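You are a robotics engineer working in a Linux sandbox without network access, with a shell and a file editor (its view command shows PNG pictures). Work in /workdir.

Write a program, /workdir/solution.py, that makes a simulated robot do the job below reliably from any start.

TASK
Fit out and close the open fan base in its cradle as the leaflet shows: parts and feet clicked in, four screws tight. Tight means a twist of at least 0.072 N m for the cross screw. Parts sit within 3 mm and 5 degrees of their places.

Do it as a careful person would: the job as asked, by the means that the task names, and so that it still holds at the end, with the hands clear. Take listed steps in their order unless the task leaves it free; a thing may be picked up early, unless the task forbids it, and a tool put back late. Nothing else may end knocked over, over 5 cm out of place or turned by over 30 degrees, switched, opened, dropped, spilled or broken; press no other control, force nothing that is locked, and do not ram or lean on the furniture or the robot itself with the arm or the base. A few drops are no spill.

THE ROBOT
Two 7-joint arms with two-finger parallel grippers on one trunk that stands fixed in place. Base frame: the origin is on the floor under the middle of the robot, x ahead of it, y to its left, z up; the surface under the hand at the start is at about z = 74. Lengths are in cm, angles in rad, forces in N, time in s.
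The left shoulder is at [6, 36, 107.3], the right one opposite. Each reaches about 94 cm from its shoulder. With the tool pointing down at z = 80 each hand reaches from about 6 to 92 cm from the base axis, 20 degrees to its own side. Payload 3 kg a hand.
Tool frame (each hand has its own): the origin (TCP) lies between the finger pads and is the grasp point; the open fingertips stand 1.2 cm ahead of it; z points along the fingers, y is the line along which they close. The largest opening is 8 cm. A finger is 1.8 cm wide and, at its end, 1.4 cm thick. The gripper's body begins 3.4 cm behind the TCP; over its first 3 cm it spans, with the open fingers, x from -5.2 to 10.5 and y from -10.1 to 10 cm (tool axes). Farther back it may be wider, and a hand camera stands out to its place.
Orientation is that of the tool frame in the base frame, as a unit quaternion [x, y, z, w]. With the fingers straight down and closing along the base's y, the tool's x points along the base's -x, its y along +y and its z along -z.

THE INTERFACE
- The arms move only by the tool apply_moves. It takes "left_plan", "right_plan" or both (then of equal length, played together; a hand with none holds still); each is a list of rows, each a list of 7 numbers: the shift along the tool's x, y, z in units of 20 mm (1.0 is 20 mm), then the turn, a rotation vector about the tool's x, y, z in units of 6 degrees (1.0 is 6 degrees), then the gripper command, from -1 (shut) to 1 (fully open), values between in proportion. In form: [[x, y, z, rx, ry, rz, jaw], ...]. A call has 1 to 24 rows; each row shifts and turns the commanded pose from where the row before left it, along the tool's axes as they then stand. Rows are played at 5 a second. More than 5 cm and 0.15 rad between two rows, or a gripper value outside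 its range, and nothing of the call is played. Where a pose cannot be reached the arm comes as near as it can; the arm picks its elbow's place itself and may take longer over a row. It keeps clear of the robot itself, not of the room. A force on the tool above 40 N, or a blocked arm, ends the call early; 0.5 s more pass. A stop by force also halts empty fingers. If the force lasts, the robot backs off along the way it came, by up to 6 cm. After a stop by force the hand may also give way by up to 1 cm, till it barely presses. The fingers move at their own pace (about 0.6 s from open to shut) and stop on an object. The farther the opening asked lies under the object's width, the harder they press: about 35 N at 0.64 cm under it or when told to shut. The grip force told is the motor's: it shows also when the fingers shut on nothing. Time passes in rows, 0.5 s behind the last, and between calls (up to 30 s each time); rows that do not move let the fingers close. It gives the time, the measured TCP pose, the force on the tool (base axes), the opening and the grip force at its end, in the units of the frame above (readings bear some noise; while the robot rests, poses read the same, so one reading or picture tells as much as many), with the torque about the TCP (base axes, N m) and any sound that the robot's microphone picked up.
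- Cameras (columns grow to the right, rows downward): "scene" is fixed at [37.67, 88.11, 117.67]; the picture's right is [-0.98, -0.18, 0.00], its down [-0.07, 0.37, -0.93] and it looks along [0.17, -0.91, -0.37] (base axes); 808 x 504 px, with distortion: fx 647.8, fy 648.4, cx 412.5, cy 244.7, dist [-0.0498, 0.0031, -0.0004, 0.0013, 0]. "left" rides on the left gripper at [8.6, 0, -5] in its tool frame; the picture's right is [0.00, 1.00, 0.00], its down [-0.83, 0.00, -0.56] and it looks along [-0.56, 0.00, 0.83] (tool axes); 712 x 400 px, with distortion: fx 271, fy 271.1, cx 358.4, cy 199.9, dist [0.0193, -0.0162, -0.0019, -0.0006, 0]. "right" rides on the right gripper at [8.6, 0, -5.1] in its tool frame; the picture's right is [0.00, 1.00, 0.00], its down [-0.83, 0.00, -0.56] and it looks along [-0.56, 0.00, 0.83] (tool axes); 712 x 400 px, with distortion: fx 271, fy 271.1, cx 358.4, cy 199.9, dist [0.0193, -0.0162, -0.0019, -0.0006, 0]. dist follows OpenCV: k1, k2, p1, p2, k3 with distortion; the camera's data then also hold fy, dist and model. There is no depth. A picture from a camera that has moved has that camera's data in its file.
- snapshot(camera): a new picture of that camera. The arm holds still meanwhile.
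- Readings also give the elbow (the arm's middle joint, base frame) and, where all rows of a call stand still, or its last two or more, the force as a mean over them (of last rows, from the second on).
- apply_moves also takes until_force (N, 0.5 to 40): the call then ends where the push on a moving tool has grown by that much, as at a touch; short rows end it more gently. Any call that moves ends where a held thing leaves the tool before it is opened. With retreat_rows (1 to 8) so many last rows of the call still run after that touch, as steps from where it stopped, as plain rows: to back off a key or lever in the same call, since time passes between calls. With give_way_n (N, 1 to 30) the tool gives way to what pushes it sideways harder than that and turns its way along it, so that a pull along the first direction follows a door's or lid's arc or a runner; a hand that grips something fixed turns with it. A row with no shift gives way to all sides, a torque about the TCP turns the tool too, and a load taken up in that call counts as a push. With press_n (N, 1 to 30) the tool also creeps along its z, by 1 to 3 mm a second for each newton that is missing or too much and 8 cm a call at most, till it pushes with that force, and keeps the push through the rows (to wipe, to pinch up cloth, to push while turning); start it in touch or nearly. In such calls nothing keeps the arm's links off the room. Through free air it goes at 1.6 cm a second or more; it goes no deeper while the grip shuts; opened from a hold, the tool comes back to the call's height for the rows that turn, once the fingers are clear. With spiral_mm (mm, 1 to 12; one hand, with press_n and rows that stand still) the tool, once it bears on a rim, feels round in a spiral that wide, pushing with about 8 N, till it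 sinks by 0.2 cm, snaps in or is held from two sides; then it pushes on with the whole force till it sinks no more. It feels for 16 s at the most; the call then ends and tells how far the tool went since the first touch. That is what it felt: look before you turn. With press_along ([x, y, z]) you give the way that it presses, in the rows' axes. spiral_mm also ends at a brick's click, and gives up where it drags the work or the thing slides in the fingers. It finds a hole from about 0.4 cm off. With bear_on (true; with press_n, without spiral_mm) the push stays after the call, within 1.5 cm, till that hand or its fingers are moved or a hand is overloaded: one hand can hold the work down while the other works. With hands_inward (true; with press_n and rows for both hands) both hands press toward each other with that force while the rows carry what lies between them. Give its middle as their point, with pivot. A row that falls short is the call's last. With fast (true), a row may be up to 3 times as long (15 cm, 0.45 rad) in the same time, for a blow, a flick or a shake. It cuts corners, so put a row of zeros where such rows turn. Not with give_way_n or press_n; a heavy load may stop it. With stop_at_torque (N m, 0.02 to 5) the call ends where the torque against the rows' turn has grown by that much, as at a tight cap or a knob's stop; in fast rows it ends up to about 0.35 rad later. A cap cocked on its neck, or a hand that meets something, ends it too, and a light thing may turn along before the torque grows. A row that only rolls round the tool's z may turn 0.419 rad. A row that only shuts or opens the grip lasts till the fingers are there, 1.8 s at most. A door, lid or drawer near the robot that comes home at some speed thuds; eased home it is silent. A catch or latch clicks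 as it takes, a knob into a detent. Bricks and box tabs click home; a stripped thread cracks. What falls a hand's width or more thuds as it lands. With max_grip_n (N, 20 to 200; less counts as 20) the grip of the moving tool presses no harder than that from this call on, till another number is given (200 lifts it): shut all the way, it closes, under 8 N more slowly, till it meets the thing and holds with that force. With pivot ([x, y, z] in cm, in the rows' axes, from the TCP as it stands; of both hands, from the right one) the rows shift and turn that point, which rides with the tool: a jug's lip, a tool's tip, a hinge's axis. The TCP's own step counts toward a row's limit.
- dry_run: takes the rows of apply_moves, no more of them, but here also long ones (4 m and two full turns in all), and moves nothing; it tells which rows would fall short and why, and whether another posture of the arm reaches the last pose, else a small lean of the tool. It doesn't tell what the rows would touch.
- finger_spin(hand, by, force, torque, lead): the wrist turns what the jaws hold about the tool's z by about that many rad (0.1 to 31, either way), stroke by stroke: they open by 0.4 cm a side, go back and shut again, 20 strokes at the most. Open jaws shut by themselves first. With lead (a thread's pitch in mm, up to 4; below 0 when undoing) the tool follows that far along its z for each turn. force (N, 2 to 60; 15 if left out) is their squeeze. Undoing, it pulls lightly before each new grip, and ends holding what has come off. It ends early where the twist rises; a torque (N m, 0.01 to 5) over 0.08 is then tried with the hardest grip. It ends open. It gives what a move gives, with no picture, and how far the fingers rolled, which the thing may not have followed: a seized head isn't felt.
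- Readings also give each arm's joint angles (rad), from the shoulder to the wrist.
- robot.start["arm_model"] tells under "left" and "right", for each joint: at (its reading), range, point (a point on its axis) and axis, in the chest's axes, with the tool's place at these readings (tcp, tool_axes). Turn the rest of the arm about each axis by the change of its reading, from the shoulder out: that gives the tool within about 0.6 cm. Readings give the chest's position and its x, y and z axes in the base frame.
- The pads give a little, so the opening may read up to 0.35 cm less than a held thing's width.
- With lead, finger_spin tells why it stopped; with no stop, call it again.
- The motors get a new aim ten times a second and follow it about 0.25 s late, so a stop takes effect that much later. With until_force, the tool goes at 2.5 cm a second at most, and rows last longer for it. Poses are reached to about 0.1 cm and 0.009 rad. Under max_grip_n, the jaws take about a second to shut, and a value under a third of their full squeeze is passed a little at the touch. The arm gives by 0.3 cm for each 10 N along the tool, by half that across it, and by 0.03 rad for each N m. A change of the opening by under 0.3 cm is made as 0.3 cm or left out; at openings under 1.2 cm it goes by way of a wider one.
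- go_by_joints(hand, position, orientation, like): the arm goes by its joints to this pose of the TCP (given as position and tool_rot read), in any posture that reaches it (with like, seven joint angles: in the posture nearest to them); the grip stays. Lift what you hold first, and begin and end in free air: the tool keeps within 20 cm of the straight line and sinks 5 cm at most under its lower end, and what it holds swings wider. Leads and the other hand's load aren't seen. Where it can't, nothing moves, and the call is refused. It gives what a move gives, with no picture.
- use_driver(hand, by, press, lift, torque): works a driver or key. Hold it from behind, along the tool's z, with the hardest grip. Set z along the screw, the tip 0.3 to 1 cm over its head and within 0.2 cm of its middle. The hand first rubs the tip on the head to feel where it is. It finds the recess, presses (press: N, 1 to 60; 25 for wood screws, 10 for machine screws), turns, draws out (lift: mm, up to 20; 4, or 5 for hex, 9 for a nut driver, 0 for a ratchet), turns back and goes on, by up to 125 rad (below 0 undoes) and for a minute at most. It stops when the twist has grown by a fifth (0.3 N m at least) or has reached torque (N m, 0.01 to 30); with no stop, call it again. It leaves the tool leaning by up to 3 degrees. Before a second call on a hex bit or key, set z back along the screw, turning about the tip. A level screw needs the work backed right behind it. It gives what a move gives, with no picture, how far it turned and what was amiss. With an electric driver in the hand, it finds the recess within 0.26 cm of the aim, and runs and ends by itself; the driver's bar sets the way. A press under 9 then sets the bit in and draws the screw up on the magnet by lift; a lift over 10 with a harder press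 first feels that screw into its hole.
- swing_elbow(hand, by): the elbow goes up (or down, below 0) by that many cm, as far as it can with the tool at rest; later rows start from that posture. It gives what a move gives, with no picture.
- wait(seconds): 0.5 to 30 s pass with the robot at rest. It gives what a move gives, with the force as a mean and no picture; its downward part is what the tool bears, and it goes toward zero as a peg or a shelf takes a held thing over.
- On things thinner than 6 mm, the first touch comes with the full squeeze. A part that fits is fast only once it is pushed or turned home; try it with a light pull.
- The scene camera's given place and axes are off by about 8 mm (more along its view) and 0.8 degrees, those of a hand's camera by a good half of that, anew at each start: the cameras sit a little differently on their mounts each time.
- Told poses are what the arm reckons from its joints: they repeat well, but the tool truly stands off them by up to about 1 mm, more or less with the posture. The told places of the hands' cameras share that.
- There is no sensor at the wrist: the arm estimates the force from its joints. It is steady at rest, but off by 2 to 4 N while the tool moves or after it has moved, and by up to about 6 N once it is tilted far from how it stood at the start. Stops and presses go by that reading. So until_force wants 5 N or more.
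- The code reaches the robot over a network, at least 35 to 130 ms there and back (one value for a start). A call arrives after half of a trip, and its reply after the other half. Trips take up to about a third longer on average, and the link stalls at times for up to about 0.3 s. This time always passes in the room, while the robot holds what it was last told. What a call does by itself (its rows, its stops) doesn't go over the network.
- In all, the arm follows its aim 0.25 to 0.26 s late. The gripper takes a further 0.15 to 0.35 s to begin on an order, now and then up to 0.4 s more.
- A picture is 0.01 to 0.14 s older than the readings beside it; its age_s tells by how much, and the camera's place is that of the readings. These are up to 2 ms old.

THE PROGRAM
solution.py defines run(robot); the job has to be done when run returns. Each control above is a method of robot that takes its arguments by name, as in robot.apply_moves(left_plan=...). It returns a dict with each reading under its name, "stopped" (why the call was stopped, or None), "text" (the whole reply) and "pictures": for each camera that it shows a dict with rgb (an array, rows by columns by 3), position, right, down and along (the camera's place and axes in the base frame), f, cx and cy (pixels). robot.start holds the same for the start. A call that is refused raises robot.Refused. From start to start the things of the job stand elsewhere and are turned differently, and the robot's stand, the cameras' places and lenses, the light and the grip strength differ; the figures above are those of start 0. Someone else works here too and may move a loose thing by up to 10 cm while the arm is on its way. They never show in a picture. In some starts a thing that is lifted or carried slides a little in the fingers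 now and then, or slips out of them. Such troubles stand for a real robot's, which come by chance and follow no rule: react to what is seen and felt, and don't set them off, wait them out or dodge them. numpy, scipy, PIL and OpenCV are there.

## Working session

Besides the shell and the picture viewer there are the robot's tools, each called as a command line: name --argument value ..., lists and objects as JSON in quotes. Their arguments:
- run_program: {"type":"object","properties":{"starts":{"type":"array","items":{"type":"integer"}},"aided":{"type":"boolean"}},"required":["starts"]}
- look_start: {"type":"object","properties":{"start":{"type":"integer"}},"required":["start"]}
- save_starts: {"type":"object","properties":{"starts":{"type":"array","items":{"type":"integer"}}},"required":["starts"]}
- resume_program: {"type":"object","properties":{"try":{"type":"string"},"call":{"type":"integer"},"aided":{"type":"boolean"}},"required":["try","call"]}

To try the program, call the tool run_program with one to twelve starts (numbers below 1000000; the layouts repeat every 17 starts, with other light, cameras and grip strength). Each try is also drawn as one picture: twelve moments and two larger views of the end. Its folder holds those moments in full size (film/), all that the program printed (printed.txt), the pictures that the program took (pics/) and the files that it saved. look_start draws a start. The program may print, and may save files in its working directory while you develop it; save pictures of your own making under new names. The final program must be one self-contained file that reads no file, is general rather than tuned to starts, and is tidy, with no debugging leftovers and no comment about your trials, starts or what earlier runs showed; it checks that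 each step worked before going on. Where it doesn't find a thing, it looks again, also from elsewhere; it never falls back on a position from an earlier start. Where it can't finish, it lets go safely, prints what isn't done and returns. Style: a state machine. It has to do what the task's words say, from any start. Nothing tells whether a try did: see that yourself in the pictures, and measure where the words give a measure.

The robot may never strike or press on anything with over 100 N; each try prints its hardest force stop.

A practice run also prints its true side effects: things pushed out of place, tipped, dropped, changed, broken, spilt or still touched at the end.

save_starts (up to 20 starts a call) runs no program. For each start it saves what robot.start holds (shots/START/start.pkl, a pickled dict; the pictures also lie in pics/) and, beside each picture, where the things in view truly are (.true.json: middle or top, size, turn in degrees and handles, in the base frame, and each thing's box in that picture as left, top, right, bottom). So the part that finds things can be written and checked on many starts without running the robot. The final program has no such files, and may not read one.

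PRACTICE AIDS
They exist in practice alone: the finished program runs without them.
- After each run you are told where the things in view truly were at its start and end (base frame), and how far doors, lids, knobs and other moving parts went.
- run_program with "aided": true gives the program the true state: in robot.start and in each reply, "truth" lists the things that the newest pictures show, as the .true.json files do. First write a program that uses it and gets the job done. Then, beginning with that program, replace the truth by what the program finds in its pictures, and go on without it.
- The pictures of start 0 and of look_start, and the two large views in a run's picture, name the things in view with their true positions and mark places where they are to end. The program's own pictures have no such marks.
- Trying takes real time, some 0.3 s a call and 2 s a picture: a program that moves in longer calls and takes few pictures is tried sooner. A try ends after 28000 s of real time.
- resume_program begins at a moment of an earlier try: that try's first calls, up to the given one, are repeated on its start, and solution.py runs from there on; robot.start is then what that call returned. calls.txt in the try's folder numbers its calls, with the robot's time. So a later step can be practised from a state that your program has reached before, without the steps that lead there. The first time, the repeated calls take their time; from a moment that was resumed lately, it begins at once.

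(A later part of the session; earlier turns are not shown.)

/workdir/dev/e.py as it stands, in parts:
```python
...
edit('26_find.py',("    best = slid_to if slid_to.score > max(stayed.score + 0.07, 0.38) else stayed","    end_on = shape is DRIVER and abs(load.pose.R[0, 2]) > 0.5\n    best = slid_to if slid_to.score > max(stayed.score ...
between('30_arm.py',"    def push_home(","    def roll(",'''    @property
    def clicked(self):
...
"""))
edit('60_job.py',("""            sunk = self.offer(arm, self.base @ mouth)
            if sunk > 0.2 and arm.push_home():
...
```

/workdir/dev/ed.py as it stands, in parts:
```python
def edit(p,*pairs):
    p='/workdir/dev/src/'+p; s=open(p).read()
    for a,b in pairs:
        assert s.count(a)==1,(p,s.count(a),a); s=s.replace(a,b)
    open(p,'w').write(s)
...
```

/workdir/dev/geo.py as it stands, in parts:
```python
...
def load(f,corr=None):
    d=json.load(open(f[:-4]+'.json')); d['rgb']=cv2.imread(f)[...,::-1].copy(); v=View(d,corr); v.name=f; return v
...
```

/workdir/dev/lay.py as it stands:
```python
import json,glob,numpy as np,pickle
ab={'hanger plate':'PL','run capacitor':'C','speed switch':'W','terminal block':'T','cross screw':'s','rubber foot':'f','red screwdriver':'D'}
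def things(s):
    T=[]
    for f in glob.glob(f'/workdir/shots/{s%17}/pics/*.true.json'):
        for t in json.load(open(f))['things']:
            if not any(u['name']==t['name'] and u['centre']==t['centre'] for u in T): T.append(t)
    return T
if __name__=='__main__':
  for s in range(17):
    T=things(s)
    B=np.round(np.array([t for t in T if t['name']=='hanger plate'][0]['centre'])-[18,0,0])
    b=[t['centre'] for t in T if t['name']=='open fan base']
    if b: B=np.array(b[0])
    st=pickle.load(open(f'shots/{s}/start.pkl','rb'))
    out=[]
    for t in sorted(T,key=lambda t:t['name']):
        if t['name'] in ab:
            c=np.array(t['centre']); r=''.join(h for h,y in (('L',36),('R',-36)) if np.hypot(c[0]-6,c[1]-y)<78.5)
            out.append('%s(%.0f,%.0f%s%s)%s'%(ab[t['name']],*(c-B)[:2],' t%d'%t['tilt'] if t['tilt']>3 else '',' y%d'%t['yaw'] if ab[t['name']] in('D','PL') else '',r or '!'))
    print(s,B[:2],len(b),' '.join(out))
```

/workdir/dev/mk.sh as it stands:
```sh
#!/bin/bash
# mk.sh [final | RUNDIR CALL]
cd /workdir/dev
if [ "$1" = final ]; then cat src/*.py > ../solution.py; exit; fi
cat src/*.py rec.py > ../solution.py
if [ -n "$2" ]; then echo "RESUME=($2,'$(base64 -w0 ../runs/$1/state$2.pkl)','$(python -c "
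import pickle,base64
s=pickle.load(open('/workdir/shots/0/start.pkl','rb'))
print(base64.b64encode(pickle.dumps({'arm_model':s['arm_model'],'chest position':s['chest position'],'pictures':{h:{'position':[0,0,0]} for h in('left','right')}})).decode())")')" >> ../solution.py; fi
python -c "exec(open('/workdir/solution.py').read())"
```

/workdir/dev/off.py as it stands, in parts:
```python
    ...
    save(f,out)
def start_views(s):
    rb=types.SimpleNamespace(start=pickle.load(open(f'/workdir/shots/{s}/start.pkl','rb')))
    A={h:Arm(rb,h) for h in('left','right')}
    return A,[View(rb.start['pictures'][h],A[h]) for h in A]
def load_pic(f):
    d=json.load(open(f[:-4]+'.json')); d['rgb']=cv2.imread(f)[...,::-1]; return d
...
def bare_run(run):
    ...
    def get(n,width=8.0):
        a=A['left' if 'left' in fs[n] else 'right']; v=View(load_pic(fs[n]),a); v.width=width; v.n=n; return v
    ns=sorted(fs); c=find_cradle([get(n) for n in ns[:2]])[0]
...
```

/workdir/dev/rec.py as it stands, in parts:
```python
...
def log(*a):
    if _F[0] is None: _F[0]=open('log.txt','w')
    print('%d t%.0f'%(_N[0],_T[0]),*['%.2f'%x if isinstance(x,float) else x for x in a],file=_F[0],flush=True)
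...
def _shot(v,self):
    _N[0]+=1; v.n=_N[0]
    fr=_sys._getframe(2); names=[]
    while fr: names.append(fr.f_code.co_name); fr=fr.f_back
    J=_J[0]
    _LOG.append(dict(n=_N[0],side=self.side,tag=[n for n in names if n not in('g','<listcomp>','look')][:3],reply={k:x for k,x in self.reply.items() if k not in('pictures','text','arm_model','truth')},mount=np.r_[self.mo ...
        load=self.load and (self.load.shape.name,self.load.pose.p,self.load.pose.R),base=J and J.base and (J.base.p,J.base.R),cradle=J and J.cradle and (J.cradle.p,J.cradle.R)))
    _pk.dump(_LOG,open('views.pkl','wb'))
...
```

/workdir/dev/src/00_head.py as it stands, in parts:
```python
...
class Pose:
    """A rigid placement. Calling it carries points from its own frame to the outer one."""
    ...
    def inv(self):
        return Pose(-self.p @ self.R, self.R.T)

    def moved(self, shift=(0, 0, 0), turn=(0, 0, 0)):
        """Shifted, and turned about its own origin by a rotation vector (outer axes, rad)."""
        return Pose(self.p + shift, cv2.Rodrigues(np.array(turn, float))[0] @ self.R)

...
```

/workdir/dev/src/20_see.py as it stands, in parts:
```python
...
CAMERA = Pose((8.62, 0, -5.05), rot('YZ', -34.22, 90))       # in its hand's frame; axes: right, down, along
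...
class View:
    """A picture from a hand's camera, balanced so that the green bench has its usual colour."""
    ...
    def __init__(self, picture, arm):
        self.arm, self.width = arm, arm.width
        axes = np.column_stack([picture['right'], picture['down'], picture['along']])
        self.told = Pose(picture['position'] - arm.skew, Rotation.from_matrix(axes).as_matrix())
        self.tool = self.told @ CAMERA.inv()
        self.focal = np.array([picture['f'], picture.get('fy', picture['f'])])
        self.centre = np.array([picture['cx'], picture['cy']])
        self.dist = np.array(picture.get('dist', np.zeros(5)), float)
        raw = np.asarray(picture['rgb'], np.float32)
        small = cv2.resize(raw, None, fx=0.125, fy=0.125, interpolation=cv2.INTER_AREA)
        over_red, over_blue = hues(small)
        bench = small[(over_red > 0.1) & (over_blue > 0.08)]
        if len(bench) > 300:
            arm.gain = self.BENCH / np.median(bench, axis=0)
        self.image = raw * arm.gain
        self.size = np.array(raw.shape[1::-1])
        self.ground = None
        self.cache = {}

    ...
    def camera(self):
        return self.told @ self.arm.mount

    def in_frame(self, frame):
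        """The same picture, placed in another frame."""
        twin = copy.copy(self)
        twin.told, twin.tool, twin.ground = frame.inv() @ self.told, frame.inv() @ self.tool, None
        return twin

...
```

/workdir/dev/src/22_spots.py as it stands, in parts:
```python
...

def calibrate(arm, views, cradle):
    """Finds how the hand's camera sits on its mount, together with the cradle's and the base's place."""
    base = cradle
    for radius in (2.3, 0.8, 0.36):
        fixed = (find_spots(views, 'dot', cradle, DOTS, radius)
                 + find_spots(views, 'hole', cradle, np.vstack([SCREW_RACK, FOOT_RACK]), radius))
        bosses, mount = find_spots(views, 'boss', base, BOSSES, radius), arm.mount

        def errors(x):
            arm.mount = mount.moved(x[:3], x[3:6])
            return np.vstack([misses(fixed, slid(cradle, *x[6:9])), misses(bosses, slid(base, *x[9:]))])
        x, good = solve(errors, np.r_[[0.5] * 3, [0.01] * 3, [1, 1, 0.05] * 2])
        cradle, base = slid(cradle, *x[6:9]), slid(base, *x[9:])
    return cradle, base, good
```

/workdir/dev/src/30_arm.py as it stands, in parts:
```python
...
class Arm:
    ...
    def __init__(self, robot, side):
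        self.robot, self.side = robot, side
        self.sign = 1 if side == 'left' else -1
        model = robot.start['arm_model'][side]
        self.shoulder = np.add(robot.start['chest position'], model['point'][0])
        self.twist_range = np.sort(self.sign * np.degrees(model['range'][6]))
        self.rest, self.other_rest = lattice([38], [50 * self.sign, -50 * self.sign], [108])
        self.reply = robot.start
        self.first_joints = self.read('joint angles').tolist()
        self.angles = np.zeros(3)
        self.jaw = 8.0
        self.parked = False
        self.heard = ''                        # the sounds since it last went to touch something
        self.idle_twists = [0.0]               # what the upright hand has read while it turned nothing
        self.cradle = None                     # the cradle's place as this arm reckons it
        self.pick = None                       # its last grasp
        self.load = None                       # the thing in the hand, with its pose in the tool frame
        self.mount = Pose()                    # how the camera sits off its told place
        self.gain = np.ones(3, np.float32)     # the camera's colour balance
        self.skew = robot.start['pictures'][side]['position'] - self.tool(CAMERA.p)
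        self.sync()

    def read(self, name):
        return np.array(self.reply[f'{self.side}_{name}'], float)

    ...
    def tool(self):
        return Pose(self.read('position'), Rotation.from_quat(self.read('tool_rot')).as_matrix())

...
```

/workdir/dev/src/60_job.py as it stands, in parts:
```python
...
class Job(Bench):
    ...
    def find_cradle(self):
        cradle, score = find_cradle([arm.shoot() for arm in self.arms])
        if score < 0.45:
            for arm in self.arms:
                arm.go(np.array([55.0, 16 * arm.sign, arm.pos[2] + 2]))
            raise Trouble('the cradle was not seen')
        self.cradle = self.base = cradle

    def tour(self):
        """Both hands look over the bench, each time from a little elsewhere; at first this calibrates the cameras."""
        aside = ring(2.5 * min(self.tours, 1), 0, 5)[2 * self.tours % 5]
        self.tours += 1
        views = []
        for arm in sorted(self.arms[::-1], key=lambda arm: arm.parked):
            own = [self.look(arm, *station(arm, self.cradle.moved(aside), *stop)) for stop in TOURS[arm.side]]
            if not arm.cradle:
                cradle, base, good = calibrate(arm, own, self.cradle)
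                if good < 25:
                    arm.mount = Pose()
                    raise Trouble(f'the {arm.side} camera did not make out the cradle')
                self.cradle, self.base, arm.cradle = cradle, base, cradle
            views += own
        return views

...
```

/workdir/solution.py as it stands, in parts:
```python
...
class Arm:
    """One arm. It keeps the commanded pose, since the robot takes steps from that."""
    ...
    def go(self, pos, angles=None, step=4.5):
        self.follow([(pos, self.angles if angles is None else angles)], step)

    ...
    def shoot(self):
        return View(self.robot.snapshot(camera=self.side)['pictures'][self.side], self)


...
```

run_program --starts '[81,82,83,84,85,86]'

```text
start 81: the program ran to its end; ended at 1327 s after 825 calls; force stops 0; side effects: none; picture: runs/043_start81/film.png
truly, at the start (base frame, cm): hanger plate middle [76.5, -0.6, 74.6], turned -87.0 degrees; run capacitor middle [78.5, 15.7, 74.9], turned -125.0 degrees; speed switch middle [52.4, 28.3, 75.0], turned 121.0 degrees; terminal block middle [43.8, -0.1, 74.9], turned 52.0 degrees; cross screw middle [46.8, -5.3, 74.8], turned -133.0 degrees; cross screw middle [78.5, -10.1, 74.9], turned 169.0 degrees; cross screw middle [81.1, -7.8, 74.9], turned 144.0 degrees; cross screw middle [48.2, -1.5, 74.8], turned -147.0 degrees; rubber foot middle [77.9, -5.0, 75.1], turned 142.0 degrees; rubber foot middle [50.3, -14.9, 75.0], turned 31.0 degrees; rubber foot middle [46.1, -16.2, 75.0], turned -151.0 degrees; solder tube middle [61.0, 42.4, 87.2], turned -90.0 degrees; fuse tube middle [61.0, 49.2, 86.2], turned -90.0 degrees; red screwdriver middle [72.3, -24.8, 75.5], turned 27.0 degrees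; open fan base middle [59.0, 1.0, 77.5], turned -90.0 degrees; sleeve bush middle [58.5, -41.5, 74.7], turned -90.0 degrees
truly, at the end (base frame, cm): hanger plate middle [58.9, 0.9, 80.3], turned -92.0 degrees; cross screw middle [60.6, -8.5, 79.4], turned 69.0 degrees; cross screw middle [61.7, 11.0, 79.4], turned 136.0 degrees; cross screw middle [56.7, 11.1, 79.4], turned 168.0 degrees; cross screw middle [56.7, -8.4, 79.4], turned -145.0 degrees; rubber foot middle [59.2, 9.2, 80.3], turned -177.0 degrees; rubber foot middle [55.1, -4.4, 80.3], turned 30.0 degrees; rubber foot middle [62.3, -4.7, 80.3], turned -170.0 degrees; checked towel middle [41.1, 69.5, 83.6], its own corners [[27.0, 51.7, 83.6], [55.0, 51.8, 83.6], [54.3, 87.2, 83.6], [27.4, 87.4, 83.6]], 99% lying open; fuse tube middle [61.0, 49.2, 86.2], turned -90.0 degrees; solder tube middle [61.0, 42.4, 87.2], turned -90.0 degrees; round capacitor middle [61.0, 56.0, 86.9], turned -90.0 degrees; oil bottle middle [61.0, 62.8, 89.0], turned -90.0 degrees; studded end shield middle [55.0, -52.0, 78.1], turned -84.0 degrees; copper wire reel middle [61.0, 69.1, 86.0], turned -90.0 degrees; felt ring middle [52.5, -41.5, 74.7], turned -90.0 degrees
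Screw 1 is tight at 0.22 N m.
Screw 2 is tight at 0.25 N m.
Screw 3 is tight at 0.22 N m.
Screw 4 is tight at 0.24 N m.
Done: parts, plate and feet are in and the screws are tight.
END 11 ['tight', 'tight', 'tight', 'tight'] t 1326

start 82: the program ran to its end; ended at 1288 s after 782 calls; force stops 0; side effects: none; picture: runs/043_start82/film.png
truly, at the start (base frame, cm): hanger plate middle [77.2, 1.0, 74.6], turned -88.0 degrees; run capacitor middle [43.2, 4.0, 74.9], turned -126.0 degrees; speed switch middle [71.0, 22.3, 75.0], turned 174.0 degrees; terminal block middle [63.5, 28.0, 74.9], turned -180.0 degrees; cross screw middle [48.4, 9.5, 74.8], turned -80.0 degrees; cross screw middle [75.1, -21.6, 74.8], turned 124.0 degrees; cross screw middle [79.2, -5.1, 74.9], turned 79.0 degrees; cross screw middle [44.0, -14.3, 74.8], turned -24.0 degrees; rubber foot middle [73.8, -8.6, 75.1], turned 57.0 degrees; rubber foot middle [68.9, -17.0, 75.0], turned -72.0 degrees; rubber foot middle [69.7, -22.1, 75.0], turned 49.0 degrees; solder tube middle [61.0, 42.4, 87.2], turned -90.0 degrees; red screwdriver middle [62.6, -31.6, 75.5], turned -20.0 degrees; felt ring middle [52.5, -41.5, 74.7], turned -90.0 degrees; fuse tube middle [61.0, 49.2, 86.2], turned -90.0 degrees; sleeve bush middle [58.5, -41.5, 74.7], turned -90.0 degrees
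truly, at the end (base frame, cm): hanger plate middle [59.0, 1.2, 80.3], turned -92.0 degrees; run capacitor middle [59.2, 6.4, 77.9], turned -91.0 degrees; speed switch middle [59.0, 0.7, 78.1], turned 89.0 degrees; terminal block middle [58.9, -4.9, 78.0], turned 89.0 degrees; cross screw middle [61.8, 11.2, 79.4], turned -122.0 degrees; cross screw middle [56.8, -8.2, 79.4], turned 119.0 degrees; cross screw middle [56.8, 11.3, 79.4], turned 37.0 degrees; cross screw middle [60.8, -8.3, 79.4], turned -135.0 degrees; rubber foot middle [62.5, -4.4, 80.3], turned 85.0 degrees; rubber foot middle [55.3, -4.2, 80.3], turned -89.0 degrees; rubber foot middle [59.3, 9.5, 80.3], turned 48.0 degrees; checked towel middle [41.1, 69.5, 83.6], its own corners [[27.1, 51.6, 83.6], [55.0, 51.8, 83.6], [54.4, 87.2, 83.6], [27.4, 87.3, 83.6]], 99% lying open; studded end shield middle [55.0, -52.0, 78.1], turned -84.0 degrees; felt ring middle [52.5, -41.5, 74.7], turned -90.0 degrees; sleeve bush middle [58.5, -41.5, 74.7], turned -90.0 degrees; shaft spacer middle [64.5, -41.5, 74.6], turned -90.0 degrees
Screw 1 is tight at 0.25 N m.
Screw 2 is tight at 0.24 N m.
Screw 3 is tight at 0.24 N m.
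Screw 4 is tight at 0.23 N m.
Done: parts, plate and feet are in and the screws are tight.
END 11 ['tight', 'tight', 'tight', 'tight'] t 1287

start 83: the program ran to its end; ended at 1422 s after 851 calls; force stops 1, the hardest at 40 N; side effects: none; picture: runs/043_start83/film.png
truly, at the start (base frame, cm): hanger plate middle [76.8, 4.9, 74.6], turned -92.0 degrees; run capacitor middle [42.2, 4.7, 74.9], turned 173.0 degrees; speed switch middle [51.1, 14.5, 75.0], turned -34.0 degrees; terminal block middle [62.0, 22.3, 74.9], turned 167.0 degrees; cross screw middle [44.1, -0.7, 74.8], turned -25.0 degrees; cross screw middle [76.8, -2.0, 74.9], turned -31.0 degrees; cross screw middle [74.6, -6.8, 74.8], turned -17.0 degrees; cross screw middle [74.9, 4.2, 74.9], turned -115.0 degrees; rubber foot middle [79.0, -19.4, 75.0], turned 171.0 degrees; rubber foot middle [68.9, -17.4, 74.9], turned 117.0 degrees; rubber foot middle [44.3, -19.8, 75.0], turned -96.0 degrees; solder tube middle [61.0, 37.4, 87.2], turned -90.0 degrees; open fan base middle [59.0, -4.0, 77.5], turned -90.0 degrees; red screwdriver middle [63.3, -35.1, 75.5], turned -13.0 degrees; fuse tube middle [61.0, 44.2, 86.2], turned -90.0 degrees; felt ring middle [52.5, -46.5, 74.7], turned -90.0 degrees
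truly, at the end (base frame, cm): hanger plate middle [59.0, -3.9, 80.3], turned -92.0 degrees; cross screw middle [60.6, -13.4, 79.4], turned -94.0 degrees; cross screw middle [61.8, 6.1, 79.4], turned -90.0 degrees; cross screw middle [56.8, 6.3, 79.4], turned -46.0 degrees; cross screw middle [56.6, -13.2, 79.4], turned 59.0 degrees; rubber foot middle [55.1, -9.3, 80.3], turned -177.0 degrees; rubber foot middle [59.3, 4.4, 80.3], turned 125.0 degrees; rubber foot middle [62.3, -9.6, 80.3], turned -83.0 degrees; fuse tube middle [61.0, 44.2, 86.2], turned -90.0 degrees; solder tube middle [61.0, 37.4, 87.2], turned -90.0 degrees; felt ring middle [52.5, -46.5, 74.7], turned -90.0 degrees; studded end shield middle [55.0, -57.0, 78.1], turned -84.0 degrees; sleeve bush middle [58.5, -46.5, 74.7], turned -90.0 degrees; shaft spacer middle [64.5, -46.5, 74.6], turned -90.0 degrees; red screwdriver middle [63.5, -35.3, 75.5], turned -13.0 degrees; wound stator middle [67.5, -57.0, 75.9], turned -95.0 degrees
Screw 1 is tight at 0.22 N m.
Screw 2 is tight at 0.23 N m.
Screw 3 is tight at 0.22 N m.
Screw 4 is tight at 0.20 N m.
Done: parts, plate and feet are in and the screws are tight.
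END 11 ['tight', 'tight', 'tight', 'tight'] t 1421

start 84: the program ran to its end; ended at 1666 s after 1020 calls; force stops 0; side effects: none; picture: runs/043_start84/film.png
truly, at the start (base frame, cm): hanger plate middle [76.7, 3.3, 74.6], turned -91.0 degrees; run capacitor middle [51.9, 24.8, 74.9], turned 10.0 degrees; speed switch middle [67.4, 22.6, 75.0], turned 48.0 degrees; terminal block middle [43.5, 15.7, 74.9], turned 96.0 degrees; cross screw middle [71.8, 6.0, 74.9], turned -174.0 degrees; cross screw middle [48.2, -6.8, 74.8], turned 4.0 degrees; cross screw middle [64.3, -14.4, 74.8], turned -86.0 degrees; cross screw middle [53.1, -13.4, 74.8], turned 157.0 degrees; rubber foot middle [44.8, -22.3, 75.0], turned 135.0 degrees; rubber foot middle [74.5, -0.2, 75.1], turned -134.0 degrees; rubber foot middle [47.9, 6.7, 75.0], turned -154.0 degrees; red screwdriver middle [65.1, -31.1, 75.5], turned -22.0 degrees; sleeve bush middle [58.5, -41.5, 74.7], turned -90.0 degrees; shaft spacer middle [64.5, -41.5, 74.6], turned -90.0 degrees; black bush cover middle [71.0, -41.5, 75.0], turned 90.0 degrees; solder tube middle [61.0, 42.4, 87.2], turned -90.0 degrees
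truly, at the end (base frame, cm): hanger plate middle [58.9, 0.8, 80.3], turned -92.0 degrees; cross screw middle [56.7, -8.5, 79.4], turned -139.0 degrees; cross screw middle [61.7, 10.9, 79.4], turned 148.0 degrees; cross screw middle [60.7, -8.6, 79.4], turned -99.0 degrees; cross screw middle [56.7, 11.0, 79.4], turned 91.0 degrees; rubber foot middle [62.4, -4.8, 80.3], turned 148.0 degrees; rubber foot middle [55.2, -4.6, 80.3], turned -144.0 degrees; rubber foot middle [59.2, 9.1, 80.3], turned -151.0 degrees; checked towel middle [41.1, 69.5, 83.6], its own corners [[27.0, 51.7, 83.6], [55.0, 51.8, 83.6], [54.3, 87.2, 83.6], [27.4, 87.4, 83.6]], 99% lying open; fuse tube middle [61.0, 49.2, 86.2], turned -90.0 degrees; solder tube middle [61.0, 42.4, 87.2], turned -90.0 degrees; round capacitor middle [61.0, 56.0, 86.9], turned -90.0 degrees; oil bottle middle [61.0, 62.8, 89.0], turned -90.0 degrees; studded end shield middle [55.0, -52.0, 78.1], turned -84.0 degrees; copper wire reel middle [61.0, 69.1, 86.0], turned -90.0 degrees; felt ring middle [52.5, -41.5, 74.7], turned -90.0 degrees
search: not found: screw
Screw 1 is tight at 0.22 N m.
Screw 2 is tight at 0.23 N m.
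Screw 3 is tight at 0.22 N m.
Screw 4 is tight at 0.28 N m.
Done: parts, plate and feet are in and the screws are tight.
END 11 ['tight', 'tight', 'tight', 'tight'] t 1665

start 85: the program ran to its end; ended at 1267 s after 801 calls; force stops 0; side effects: none; picture: runs/043_start85/film.png
truly, at the start (base frame, cm): hanger plate middle [77.2, 11.0, 74.6], turned -88.0 degrees; run capacitor middle [66.2, 35.2, 74.9], turned 99.0 degrees; speed switch middle [40.8, 10.6, 75.0], turned -137.0 degrees; terminal block middle [46.1, 19.6, 74.9], turned 15.0 degrees; cross screw middle [45.8, -16.2, 74.8], turned -137.0 degrees; cross screw middle [78.0, 11.7, 76.1], turned -107.0 degrees; cross screw middle [44.9, -8.1, 74.8], turned 162.0 degrees; cross screw middle [45.2, 8.5, 74.8], turned -24.0 degrees; rubber foot middle [76.3, 8.2, 75.1], turned 172.0 degrees; rubber foot middle [77.6, -5.3, 75.0], turned 141.0 degrees; rubber foot middle [73.2, -1.6, 75.0], turned 88.0 degrees; red screwdriver middle [57.7, -23.3, 75.5], turned -18.0 degrees; sleeve bush middle [58.5, -31.5, 74.7], turned -90.0 degrees; felt ring middle [52.5, -31.5, 74.7], turned -90.0 degrees; solder tube middle [61.0, 52.4, 87.2], turned -90.0 degrees; shaft spacer middle [64.5, -31.5, 74.6], turned -90.0 degrees
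truly, at the end (base frame, cm): hanger plate middle [59.1, 11.0, 80.3], turned -91.0 degrees; cross screw middle [56.9, 1.7, 79.4], turned -172.0 degrees; cross screw middle [61.7, 21.1, 79.4], turned -158.0 degrees; cross screw middle [56.7, 21.2, 79.4], turned 99.0 degrees; cross screw middle [60.9, 1.6, 79.4], turned -115.0 degrees; rubber foot middle [62.6, 5.4, 80.3], turned 134.0 degrees; rubber foot middle [59.3, 19.3, 80.3], turned 142.0 degrees; rubber foot middle [55.4, 5.6, 80.3], turned 90.0 degrees; solder tube middle [61.0, 52.4, 87.2], turned -90.0 degrees; fuse tube middle [61.0, 59.2, 86.2], turned -90.0 degrees; studded end shield middle [55.0, -42.0, 78.1], turned -84.0 degrees; felt ring middle [52.5, -31.5, 74.7], turned -90.0 degrees; front end shield middle [55.0, -72.0, 75.5], turned -98.0 degrees; sleeve bush middle [58.5, -31.5, 74.7], turned -90.0 degrees; wound stator middle [67.5, -42.0, 75.9], turned -95.0 degrees
Screw 1 is tight at 0.21 N m.
Screw 2 is tight at 0.23 N m.
Screw 3 is tight at 0.20 N m.
Screw 4 is tight at 0.21 N m.
Done: parts, plate and feet are in and the screws are tight.
END 11 ['tight', 'tight', 'tight', 'tight'] t 1266

start 86: the program ran to its end; ended at 3648 s after 2780 calls; force stops 1, the hardest at 40 N; side effects: none; picture: runs/043_start86/film.png
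truly, at the start (base frame, cm): hanger plate middle [76.7, -7.1, 74.6], turned -91.0 degrees; run capacitor middle [67.0, 9.9, 74.9], turned -90.0 degrees; speed switch middle [49.8, 14.7, 75.0], turned -2.0 degrees; terminal block middle [44.1, 6.5, 74.9], turned -25.0 degrees; cross screw middle [49.3, -1.3, 74.8], turned 40.0 degrees; cross screw middle [73.3, -26.0, 74.8], turned 65.0 degrees; cross screw middle [81.1, -5.2, 74.9], turned 117.0 degrees; cross screw middle [77.9, -0.8, 74.9], turned -123.0 degrees; rubber foot middle [71.2, -14.5, 75.0], turned -143.0 degrees; rubber foot middle [49.1, -18.1, 74.9], turned 90.0 degrees; rubber foot middle [43.9, -27.0, 75.0], turned -114.0 degrees; solder tube middle [61.0, 32.4, 87.2], turned -90.0 degrees; fuse tube middle [61.0, 39.2, 86.2], turned -90.0 degrees; red screwdriver middle [62.1, -39.3, 75.5], turned 13.0 degrees; open fan base middle [59.0, -9.0, 77.5], turned -90.0 degrees; round capacitor middle [61.0, 46.0, 86.9], turned -90.0 degrees
truly, at the end (base frame, cm): hanger plate middle [59.1, -8.9, 80.3], turned -90.0 degrees; cross screw middle [61.2, -18.3, 79.4], turned -51.0 degrees; cross screw middle [56.4, 1.2, 79.4], turned 35.0 degrees; cross screw middle [57.2, -18.3, 79.4], turned -38.0 degrees; cross screw middle [61.4, 1.2, 79.4], turned 76.0 degrees; rubber foot middle [55.5, -14.5, 80.3], turned 62.0 degrees; rubber foot middle [62.7, -14.4, 80.3], turned 163.0 degrees; rubber foot middle [59.0, -0.6, 80.3], turned -126.0 degrees; round capacitor middle [61.0, 46.0, 86.9], turned -90.0 degrees; fuse tube middle [61.0, 39.2, 86.2], turned -90.0 degrees; solder tube middle [61.0, 32.4, 87.2], turned -90.0 degrees; felt ring middle [52.5, -51.5, 74.7], turned -90.0 degrees; studded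 end shield middle [55.0, -62.0, 78.1], turned -84.0 degrees; sleeve bush middle [58.5, -51.5, 74.7], turned -90.0 degrees; red screwdriver middle [62.5, -39.4, 75.5], turned 12.0 degrees; shaft spacer middle [64.5, -51.5, 74.6], turned -90.0 degrees
make_room: the screw did not go into its hole
put_back: the screw did not go into its hole
make_room: the screw did not go into its hole
put_back: the screw slipped from the fingers
make_room: the screw slipped from the fingers
fit_plate: the plate did not sink into the rim
fit_plate: the plate did not sink into the rim
fit_plate: the plate did not sink into the rim
fit_plate: the plate did not sink into the rim
fit_plate: the plate did not sink into the rim
set_screw: the screw slipped from the fingers
set_screw: the screw did not go into its hole
tighten: the screwdriver did not get a screw tight
tighten: the screwdriver did not get a screw tight
tighten: the screwdriver did not get a screw tight
tighten: the screwdriver did not get a screw tight
tighten: the screwdriver did not get a screw tight
tighten: the screwdriver did not get a screw tight
Screw 1 is tight at 0.23 N m.
Screw 2 is tight at 0.24 N m.
tighten: the screwdriver did not get a screw tight
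Screw 3 is tight at 0.25 N m.
tighten: the screwdriver did not get a screw tight
tighten: the screwdriver did not get a screw tight
Screw 4 is tight at 0.20 N m.
Done: parts, plate and feet are in and the screws are tight.
END 11 ['tight', 'tight', 'tight', 'tight'] t 3647
```

```bash
cd /workdir; grep -E "STATE make_room|took screw|load|spot|offer|touch" runs/043_start86/log.txt | sed -n '1,200p' | awk '/STATE make_room/{f=1} f' | cut -c1-150 | head -24; cd dev; python - <<'E'
import pickle,numpy as np
np.set_printoptions(precision=2,suppress=True)
for r in ('043_start86','043_start85'):
    L=pickle.load(open(f'/workdir/runs/{r}/views.pkl','rb'))
    for s in('left','right'):
        l=[l for l in L if l['side']==s][-1]; print(r,s,l['mount'][:3],np.degrees(l['mount'][3:]),'skew',l['skew'])
E
```

```text
150 t247 STATE make_room cpu 26
167 t283   touch False r tcp [ 71.02 -14.57  75.99] tip None F[ 1.2 -0.8  0.6] M[-0.37  0.23  0.07] w2.81
172 t300   touch True r tcp [37.82  0.2  75.48] tip [37.86  0.21 75.11] F[ 1.8 -1.8  2.2] M[ 0.14  0.22 -0.09] w1.58
174 t302 STATE make_room cpu 33
186 t322   touch False r tcp [81.45 -4.97 76.28] tip None F[-0.4 -1.5 -0.8] M[ 0.12 -0.07  0.1 ] w2.02
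188 t325  took screw 0.77 [0.54 0.   1.35] z[-9.  0.]
190 t332   touch True r tcp [ 59.63 -29.63  78.07] tip [ 59.63 -29.97  75.85] F[ 0.2 -1.7  0.8] M[ 0.07 -0.05  0.01] w0.79
192 t332   load 0.54 [ 0.53 -0.    1.28] z[-9.  0.] -> [0.68 0.01 1.27] z[-9.  -0.7] 
194 t335   spot 194 hole [-0.04  0.18  0.  ]
199 t340   touch True r tcp [ 61.32 -27.67  78.07] tip [ 61.32 -28.13  75.91] F[ 2.  -1.7  1.2] M[0.01 0.08 0.15] w0.79
199 t340  offer [ 61.29 -28.1   75.92] sunk 0.01
202 t345   touch True r tcp [ 59.58 -29.45  78.05] tip [ 59.6  -29.91  75.89] F[ 2.2 -0.9  1.7] M[0.14 0.23 0.14] w0.79
204 t346   load 0.55 [0.67 0.01 1.24] z[-9.  -0.7] -> [0.73 0.02 1.23] z[-9.  -1.1] 
206 t347   spot 206 hole [0.   0.22 0.  ]
211 t352   touch True r tcp [ 61.31 -27.62  78.05] tip [ 61.32 -28.15  75.92] F[ 1.5 -1.6  1. ] M[-0.06  0.09  0.22] w0.79
211 t352  offer [ 61.33 -28.07  75.92] sunk 0.00
214 t356   touch True r tcp [ 59.56 -29.5   78.05] tip [ 59.57 -30.04  75.92] F[-0.7 -1.8  0.3] M[ 0.17 -0.19  0.12] w0.79
216 t357   load 0.56 [0.73 0.02 1.23] z[-9.  -1.1] -> [0.74 0.02 1.23] z[-8.9 -1.8] 
218 t359   spot 218 hole [-0.01  0.19  0.  ]
223 t364   touch True r tcp [ 61.35 -27.4   78.06] tip [ 61.37 -27.94  75.93] F[ 0.  -0.6  0.8] M[-0.13  0.05  0.12] w0.79
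223 t364  offer [ 61.32 -28.1   75.92] sunk -0.01
226 t368   touch True r tcp [ 59.61 -29.56  78.06] tip [ 59.62 -30.1   75.93] F[-0.2 -0.8  1.2] M[-0.01  0.07  0.13] w0.79
228 t369   load 0.54 [0.74 0.02 1.24] z[-8.9 -1.8] -> [0.73 0.02 1.24] z[-8.9 -1.7] 
230 t370   spot 230 hole [0.04 0.16 0.  ]
043_start86 left [ 0.05  0.1  -0.55] [-0.09  0.09  0.27] skew [ 0.01  0.1  -0.03]
043_start86 right [-0.21 -0.05 -1.12] [0.08 0.37 0.18] skew [ 0.16 -0.04 -0.28]
043_start85 left [ 0.59 -0.2   0.13] [ 0.23  0.05 -0.33] skew [-0.08  0.05 -0.02]
043_start85 right [ 0.18  0.28 -0.39] [0.24 0.7  0.4 ] skew [ 0.02 -0.06  0.03]
```

```bash
cd /workdir/dev; cat > t85.py <<'E'
from off import *
rows=[]
for f in sorted(glob.glob('/workdir/runs/0[34]*_start*/views.pkl')):
    d=f[:-10]; L=pickle.load(open(f,'rb'))
    if '037' in d: continue
    fs=[g for g in sorted(glob.glob(d+'/pics/*.png'),key=lambda f:int(os.path.basename(f).split('_')[0])) if not os.path.basename(g).startswith('000') and 'scene' not in g]
    for s in('left','right'):
        A=[];b=[];rv=[]
        for l,g in zip(L,fs):
            if l['side']==s:
                j=json.load(open(g[:-4]+'.json')); R=Rotation.from_quat(l['reply'][s+'_tool_rot']).as_matrix(); p=np.array(l['reply'][s+'_position'])
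                A.append(np.c_[np.eye(3),R]); b.append(j['position']-p); sk=l['skew']
                rv.append(Rotation.from_matrix((R@CAMERA.R).T@np.c_[j['right'],j['down'],j['along']]).as_rotvec(degrees=True))
        A=np.vstack(A); b=np.concatenate(b); x=np.linalg.lstsq(A,b,rcond=None)[0]
        rows.append((np.linalg.norm(sk),d[-11:],s[0],'skew',sk,'fit world',x[:3],'tool',x[3:],'rms %.3f'%(A@x-b).std(),'rot',np.median(rv,0)))
rows.sort(key=lambda r:r[0]); print(len(rows),np.array([r[0] for r in rows]).round(2)[::6])
for r in rows[:2]+rows[-7:]: print(*r[1:])
print('tool offset spread',np.std([r[8] for r in rows],0),np.abs([r[11] for r in rows]).max(0))
E
python t85.py
```

```text
136 [0.04 0.05 0.06 0.06 0.07 0.07 0.07 0.08 0.08 0.08 0.09 0.09 0.09 0.1  0.1  0.1  0.1  0.1  0.11 0.11 0.11 0.12 0.14]
038_start73 r skew [-0.01 -0.03 -0.01] fit world [-0.04 -0.03  0.04] tool [ 8.59  0.   -5.  ] rms 0.020 rot [-0.03 -0.03  0.04]
033_start55 r skew [0.03 0.03 0.02] fit world [0.03 0.04 0.04] tool [ 8.61  0.   -5.04] rms 0.020 rot [-0.01 -0.02  0.04]
043_start82 l skew [ 0.09 -0.08 -0.01] fit world [ 0.07 -0.09 -0.01] tool [ 8.62  0.   -5.04] rms 0.030 rot [ 0.03 -0.03 -0.02]
031_start39 l skew [-0.08 -0.09 -0.03] fit world [-0.06 -0.09 -0.  ] tool [ 8.62  0.   -5.04] rms 0.022 rot [ 0.02 -0.   -0.07]
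030_start22 r skew [-0.12 -0.04  0.01] fit world [-0.06 -0.    0.02] tool [ 8.62  0.   -5.06] rms 0.021 rot [-0.01  0.02 -0.04]
035_start13 l skew [-0.04  0.13 -0.01] fit world [-0.03  0.11  0.03] tool [ 8.61 -0.   -5.01] rms 0.021 rot [-0.05 -0.08 -0.02]
036_start13 l skew [-0.04  0.13 -0.01] fit world [-0.04  0.11 -0.02] tool [ 8.62  0.   -5.06] rms 0.022 rot [ 0.03 -0.06 -0.04]
039_start13 l skew [-0.04  0.13 -0.01] fit world [-0.03  0.11 -0.  ] tool [ 8.62 -0.   -5.04] rms 0.024 rot [-0.01 -0.03 -0.04]
043_start86 r skew [ 0.16 -0.04 -0.28] fit world [-0.05 -0.03  0.03] tool [ 8.42  0.   -4.74] rms 0.023 rot [ 0.   -0.04  0.11]
tool offset spread [0.02 0.   0.03] [0.07 0.09 0.15]
```

```bash
cd /workdir && grep -n "told\|skew\|\.mount" dev/src/*.py | cut -c1-150 && python - <<'E'
import sys
sys.path.insert(0,'/workdir/dev')
from ed import *
edit('20_see.py',
("""        self.told = Pose(picture['position'] - arm.skew, Rotation.from_matrix(axes).as_matrix())
        self.tool = self.told @ CAMERA.inv()
""","""        told = Pose(picture['position'], Rotation.from_matrix(axes).as_matrix())
        self.skew_axes, self.reading = np.c_[np.eye(3), told.R], arm.tool.p
        self.tool = told.moved(-self.skew_axes @ arm.skew) @ CAMERA.inv()
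"""),
("return self.told @ self.arm.mount","return self.tool @ self.arm.mount"),
("twin.told, twin.tool, twin.ground = frame.inv() @ self.told, frame.inv() @ self.tool, None","twin.tool, twin.ground = frame.inv() @ self.tool, None"))
edit('30_arm.py',
("""        self.mount = Pose()                    # how the camera sits off its told place
""","""        self.mount = CAMERA                    # how the camera truly sits on the hand
"""),
("""        self.skew = robot.start['pictures'][side]['position'] - self.tool(CAMERA.p)
""","""        self.skew = np.zeros(6)                # see reconcile
"""))
edit('22_spots.py',
('''def calibrate(arm, views, cradle):
    """Finds how the hand's camera sits on its mount, together with the cradle's and the base's place."""
''','''def reconcile(arm, views):
    """The camera's told places differ from the tool's readings by a shift in the room's axes and one in its own."""
    rows = np.vstack([view.skew_axes for view in views] + [np.diag([0.1, 0.1, 0.1, 0.5, 0.5, 0.05])])
    gaps = np.concatenate([view.tool.p - view.reading for view in views] + [np.zeros(6)])
    change = np.linalg.lstsq(rows, gaps, rcond=None)[0]
    arm.skew = arm.skew + change
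    for view in views:
        view.tool = view.tool.moved(-view.skew_axes @ change)


def calibrate(arm, views, cradle):
    """Finds how the hand's camera sits on its mount, together with the cradle's and the base's place."""
    reconcile(arm, views)
'''))
edit('60_job.py',("arm.mount = Pose()","arm.mount = CAMERA"))
E
grep -n "skew\|mount\|told" dev/off.py | cut -c1-260
```

```text
dev/src/20_see.py:36:        self.told = Pose(picture['position'] - arm.skew, Rotation.from_matrix(axes).as_matrix())
dev/src/20_see.py:37:        self.tool = self.told @ CAMERA.inv()
dev/src/20_see.py:54:        return self.told @ self.arm.mount
dev/src/20_see.py:59:        twin.told, twin.tool, twin.ground = frame.inv() @ self.told, frame.inv() @ self.tool, None
dev/src/22_spots.py:68:        bosses, mount = find_spots(views, 'boss', base, BOSSES, radius), arm.mount
dev/src/22_spots.py:71:            arm.mount = mount.moved(x[:3], x[3:6])
dev/src/26_find.py:77:def locate_askew(views, ground, near):
dev/src/26_find.py:124:        best = likeliest([best, locate_askew(views, ground, near)])
dev/src/30_arm.py:104:        self.mount = Pose()                    # how the camera sits off its told place
dev/src/30_arm.py:106:        self.skew = robot.start['pictures'][side]['position'] - self.tool(CAMERA.p)
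dev/src/60_job.py:85:                    arm.mount = Pose()
26:        a=A[l['side']]; a.reply=l['reply']; a.skew=l.get('skew',a.skew); v=View(load_pic(f),a); v.tag=l['tag']; v.file=f; v.log=l
27:        assert np.linalg.norm(v.told.p-l['told'])<.2,(f,v.told.p,l['told'])
28:        a.mount=Pose().moved(l['mount'][:3],l['mount'][3:]); V.append(v)
33:    for h,a in A.items(): a.mount=Pose().moved(cal[s,h][0][:3],cal[s,h][0][3:]); a.cradle=Pose(*cal[s,h][1:3]); a.base=Pose(*cal[s,h][3:5])
58:    """views whose log entry passes keep(l), with the mounts of the run's end"""
62:    for l in L: A[l['side']].mount=Pose().moved(l['mount'][:3],l['mount'][3:])
65:            a=A[l['side']]; a.reply=l['reply']; a.skew=l.get('skew',a.skew); v=View(load_pic(f),a); v.log=l; v.n=l['n']
```

```bash
cd /workdir/dev && python - <<'E'
s=open('off.py').read()
s=s.replace("a.skew=l.get('skew',a.skew)","a.skew=np.r_[l.get('skew',a.skew),0,0,0][:6]")
s=s.replace("        assert np.linalg.norm(v.told.p-l['told'])<.2,(f,v.told.p,l['told'])\n","")
s=s.replace("Pose().moved(l['mount'][:3],l['mount'][3:])","mount_of(l['mount'])").replace("Pose().moved(cal[s,h][0][:3],cal[s,h][0][3:])","mount_of(cal[s,h][0])")
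s=s.replace("def start_views","def mount_of(m):\n    p=Pose().moved(m[:3],m[3:]); return p if np.linalg.norm(p.p)>4 else CAMERA@p\ndef start_views")
s=s.replace("v.width=width; v.n=n;","v.width=width; v.n=n; v.reading=v.tool.p;")
open('off.py','w').write(s)
s=open('rec.py').read().replace("told=v.told.p,",""); open('rec.py','w').write(s)
E
grep -n told off.py | cut -c1-200; sed -i '/v\.told/d' off.py; sed -n '/^def some_views/,/^def bare/p' off.py | tail -6 | cut -c1-200
```

```text
    im=np.clip(v.image,0,255).astype(np.uint8).copy()
    for t,c in zip(things,((255,255,0),(0,255,255),(255,0,255))):
        for q in v.project(t.shape.outline(v,t.pose)[0]): cv2.circle(im,tuple(np.round(q*8).astype(int).tolist()),7,c,-1,cv2.LINE_AA,3)
    return im
def state_before(run,n): return load_state(run,max(k for k in (int(os.path.basename(f)[5:-4]) for f in glob.glob(f'/workdir/runs/{run}/state*.pkl')) if k<=n))
def bare_run(run):
```

```bash
cd /workdir/dev && cat > t86.py <<'E'
from off import *
rows=[]
for f in sorted(glob.glob('/workdir/runs/03[1-48]_start*/log.txt')+glob.glob('/workdir/runs/043_start*/log.txt'))[int(sys.argv[1])::2]:
    run=f.split('/')[-2]; d=f[:-8]; L=pickle.load(open(d+'/views.pkl','rb')); ns=[l['n'] for l in L[:14]]
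    fs=[g for g in sorted(glob.glob(d+'/pics/*.png'),key=lambda f:int(os.path.basename(f).split('_')[0])) if not os.path.basename(g).startswith('000') and 'scene' not in g]
    A,_=start_views(0); V=[]
    for l,g in zip(L[:14],fs): a=A[l['side']]; a.reply=l['reply']; V.append(View(load_pic(g),a))
    c=find_cradle(V[:2])[0]
    for own in (V[2:8],V[8:14]):
        a=own[0].arm; c,b,good=calibrate(a,own,c); res=[]
        for l,g in zip(L,fs):
            if l['side']==a.side:
                j=json.load(open(g[:-4]+'.json')); T=Pose(j['position'],np.c_[j['right'],j['down'],j['along']]); gap=(T@CAMERA.inv()).p-l['reply'][a.side+'_position']
                res.append(np.r_[gap-l['skew'],gap-np.c_[np.eye(3),T.R]@a.skew])
        res=np.array(res); rows.append((run[-2:]+a.side[0],good,np.sqrt((res[:,:3]**2).sum(1).mean()),np.sqrt((res[:,3:]**2).sum(1).mean()),a.skew,c.p))
pickle.dump(rows,open('/tmp/sk%s.pkl'%sys.argv[1],'wb'))
E
(ulimit -v 3000000; timeout 500 python t86.py 0 &  timeout 500 python t86.py 1; wait); python - <<'E'
import pickle,numpy as np
np.set_printoptions(precision=3,suppress=True)
R=pickle.load(open('/tmp/sk0.pkl','rb'))+pickle.load(open('/tmp/sk1.pkl','rb'))
print(len(R),'good min',min(r[1] for r in R))
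for k,n in((2,'old'),(3,'new')): print(n,np.percentile([r[k] for r in R],[0,50,90,100]))
for r in R:
    if r[0][:2]=='86': print(*r)
print('skew norm',np.percentile([np.linalg.norm(r[4][:3]) for r in R],[0,50,100]),'cam',np.percentile([r[4][3:] for r in R],[0,50,95],axis=0))
E
```

```text
72 good min 54
old [0.032 0.044 0.06  0.315]
new [0.026 0.041 0.051 0.063]
86r 66 0.3145538058153821 0.04087321659330171 [-0.051 -0.049  0.017 -0.012  0.003  0.351] [59.037 -8.971  0.   ]
86l 59 0.05579393014161232 0.0588750693844902 [ 0.023  0.072 -0.098 -0.016  0.025 -0.08 ] [58.948 -9.063  0.   ]
skew norm [0.044 0.098 0.185] cam [[-0.02  -0.068 -0.12 ]
 [ 0.001 -0.005  0.006]
 [ 0.011  0.021  0.077]]
```

```bash
cd /workdir && dev/mk.sh final && python dev/lint.py && cat >> solution.py <<'E'


def run(robot):
    np.set_printoptions(precision=3,suppress=True)
    a=Arm(robot,'left')
    for k,(p,an) in enumerate([((50,20,100),(0,-15,0)),((55,15,100),(55,-8,0)),((55,20,100),(-90,-10,0)),((60,15,100),(-180,-25,0))]):
        a.go(np.array(p,float),np.array(an,float)); r=robot.snapshot(camera='left'); v=View(r['pictures']['left'],a)
        if not k: print(list(r))
        print(v.tool.p-a.tool.p, v.tool.p-r.get('left_position',0))
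E
```

```text
2118 lines; long: []
```

run_program --starts '[0]' --aided true

```text
start 0: the program ran to its end; ended at 10 s after 8 calls; force stops 0; side effects: none; picture: runs/044_start0/film.png
truly, at the start (base frame, cm): hanger plate middle [77.2, 11.0, 74.6], turned -88.0 degrees; run capacitor middle [66.2, 35.2, 74.9], turned 99.0 degrees; speed switch middle [40.8, 10.6, 75.0], turned -137.0 degrees; terminal block middle [46.1, 19.6, 74.9], turned 15.0 degrees; cross screw middle [45.8, -16.2, 74.8], turned -137.0 degrees; cross screw middle [78.0, 11.7, 76.1], turned -107.0 degrees; cross screw middle [44.9, -8.1, 74.8], turned 162.0 degrees; cross screw middle [45.2, 8.5, 74.8], turned -24.0 degrees; rubber foot middle [76.3, 8.2, 75.1], turned 172.0 degrees; rubber foot middle [77.6, -5.3, 75.0], turned 141.0 degrees; rubber foot middle [73.2, -1.6, 75.0], turned 88.0 degrees; red screwdriver middle [57.7, -23.3, 75.5], turned -18.0 degrees; open fan base middle [59.0, 11.0, 77.5], turned -90.0 degrees; sleeve bush middle [58.5, -31.5, 74.7], turned -90.0 degrees; felt ring middle [52.5, -31.5, 74.7], turned -90.0 degrees; shaft spacer middle [64.5, -31.5, 74.6], turned -90.0 degrees
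truly, at the end (base frame, cm): hanger plate middle [77.2, 11.0, 74.6], turned -88.0 degrees; run capacitor middle [66.2, 35.2, 74.9], turned 99.0 degrees; speed switch middle [40.8, 10.6, 75.0], turned -137.0 degrees; terminal block middle [46.1, 19.6, 74.9], turned 15.0 degrees; cross screw middle [45.8, -16.2, 74.8], turned -137.0 degrees; cross screw middle [78.0, 11.7, 76.1], turned -107.0 degrees; cross screw middle [44.9, -8.1, 74.8], turned 162.0 degrees; cross screw middle [45.2, 8.5, 74.8], turned -24.0 degrees; rubber foot middle [76.3, 8.2, 75.1], turned 172.0 degrees; rubber foot middle [77.6, -5.3, 75.0], turned 141.0 degrees; rubber foot middle [73.2, -1.6, 75.0], turned 88.0 degrees; open fan base middle [59.0, 11.0, 77.5], turned -90.0 degrees; red screwdriver middle [57.7, -23.3, 75.5], turned -18.0 degrees; sleeve bush middle [58.5, -31.5, 74.7], turned -90.0 degrees; felt ring middle [52.5, -31.5, 74.7], turned -90.0 degrees; shaft spacer middle [64.5, -31.5, 74.6], turned -90.0 degrees
['stopped', 'text', 'taken', 'truth', 'pictures']
[-0.036 -0.034 -0.005] [ 49.964  19.936 100.065]
[-0.122 -0.016 -0.001] [54.858 14.964 99.989]
[-0.083 -0.057 -0.027] [54.957 19.903 99.993]
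[-0.033 -0.069 -0.028] [ 59.907  14.941 100.022]
```

```bash
cd /workdir && dev/mk.sh final && cat >> solution.py <<'E'


def run(robot):
    np.set_printoptions(precision=3,suppress=True)
    a=Arm(robot,'left'); G=[]
    for k,(p,an) in enumerate([((50,20,100),(0,-15,0)),((55,15,100),(55,-8,0)),((55,20,100),(-90,-10,0)),((60,15,100),(-180,-25,0))]*2):
        a.go(np.array(p,float),np.array(an,float)); v=a.shoot(); a.go(a.pos); w=a.shoot()
        G.append(np.r_[v.tool.p-v.reading, w.tool.p-w.reading, w.tool.p-v.tool.p])
    print(np.mean(G,0)); print(np.std(G,0))
E
```

```text
(no output)
```

run_program --starts '[0]' --aided true

```text
start 0: the program ran to its end; ended at 32 s after 32 calls; force stops 0; side effects: none; picture: runs/045_start0/film.png
truly, at the start (base frame, cm): hanger plate middle [77.2, 11.0, 74.6], turned -88.0 degrees; run capacitor middle [66.2, 35.2, 74.9], turned 99.0 degrees; speed switch middle [40.8, 10.6, 75.0], turned -137.0 degrees; terminal block middle [46.1, 19.6, 74.9], turned 15.0 degrees; cross screw middle [45.8, -16.2, 74.8], turned -137.0 degrees; cross screw middle [78.0, 11.7, 76.1], turned -107.0 degrees; cross screw middle [44.9, -8.1, 74.8], turned 162.0 degrees; cross screw middle [45.2, 8.5, 74.8], turned -24.0 degrees; rubber foot middle [76.3, 8.2, 75.1], turned 172.0 degrees; rubber foot middle [77.6, -5.3, 75.0], turned 141.0 degrees; rubber foot middle [73.2, -1.6, 75.0], turned 88.0 degrees; red screwdriver middle [57.7, -23.3, 75.5], turned -18.0 degrees; open fan base middle [59.0, 11.0, 77.5], turned -90.0 degrees; sleeve bush middle [58.5, -31.5, 74.7], turned -90.0 degrees; felt ring middle [52.5, -31.5, 74.7], turned -90.0 degrees; shaft spacer middle [64.5, -31.5, 74.6], turned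 -90.0 degrees
truly, at the end (base frame, cm): hanger plate middle [77.2, 11.0, 74.6], turned -88.0 degrees; run capacitor middle [66.2, 35.2, 74.9], turned 99.0 degrees; speed switch middle [40.8, 10.6, 75.0], turned -137.0 degrees; terminal block middle [46.1, 19.6, 74.9], turned 15.0 degrees; cross screw middle [45.8, -16.2, 74.8], turned -137.0 degrees; cross screw middle [78.0, 11.7, 76.1], turned -107.0 degrees; cross screw middle [44.9, -8.1, 74.8], turned 162.0 degrees; cross screw middle [45.2, 8.5, 74.8], turned -24.0 degrees; rubber foot middle [76.3, 8.2, 75.1], turned 172.0 degrees; rubber foot middle [77.6, -5.3, 75.0], turned 141.0 degrees; rubber foot middle [73.2, -1.6, 75.0], turned 88.0 degrees; open fan base middle [59.0, 11.0, 77.5], turned -90.0 degrees; red screwdriver middle [57.7, -23.3, 75.5], turned -18.0 degrees; sleeve bush middle [58.5, -31.5, 74.7], turned -90.0 degrees; felt ring middle [52.5, -31.5, 74.7], turned -90.0 degrees; shaft spacer middle [64.5, -31.5, 74.6], turned -90.0 degrees
[-0.076 -0.04  -0.019 -0.078 -0.045 -0.016 -0.009 -0.006 -0.002]
[0.025 0.022 0.018 0.012 0.02  0.018 0.029 0.018 0.026]
```

```bash
cd /workdir && dev/mk.sh
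```

```text
(no output)
```

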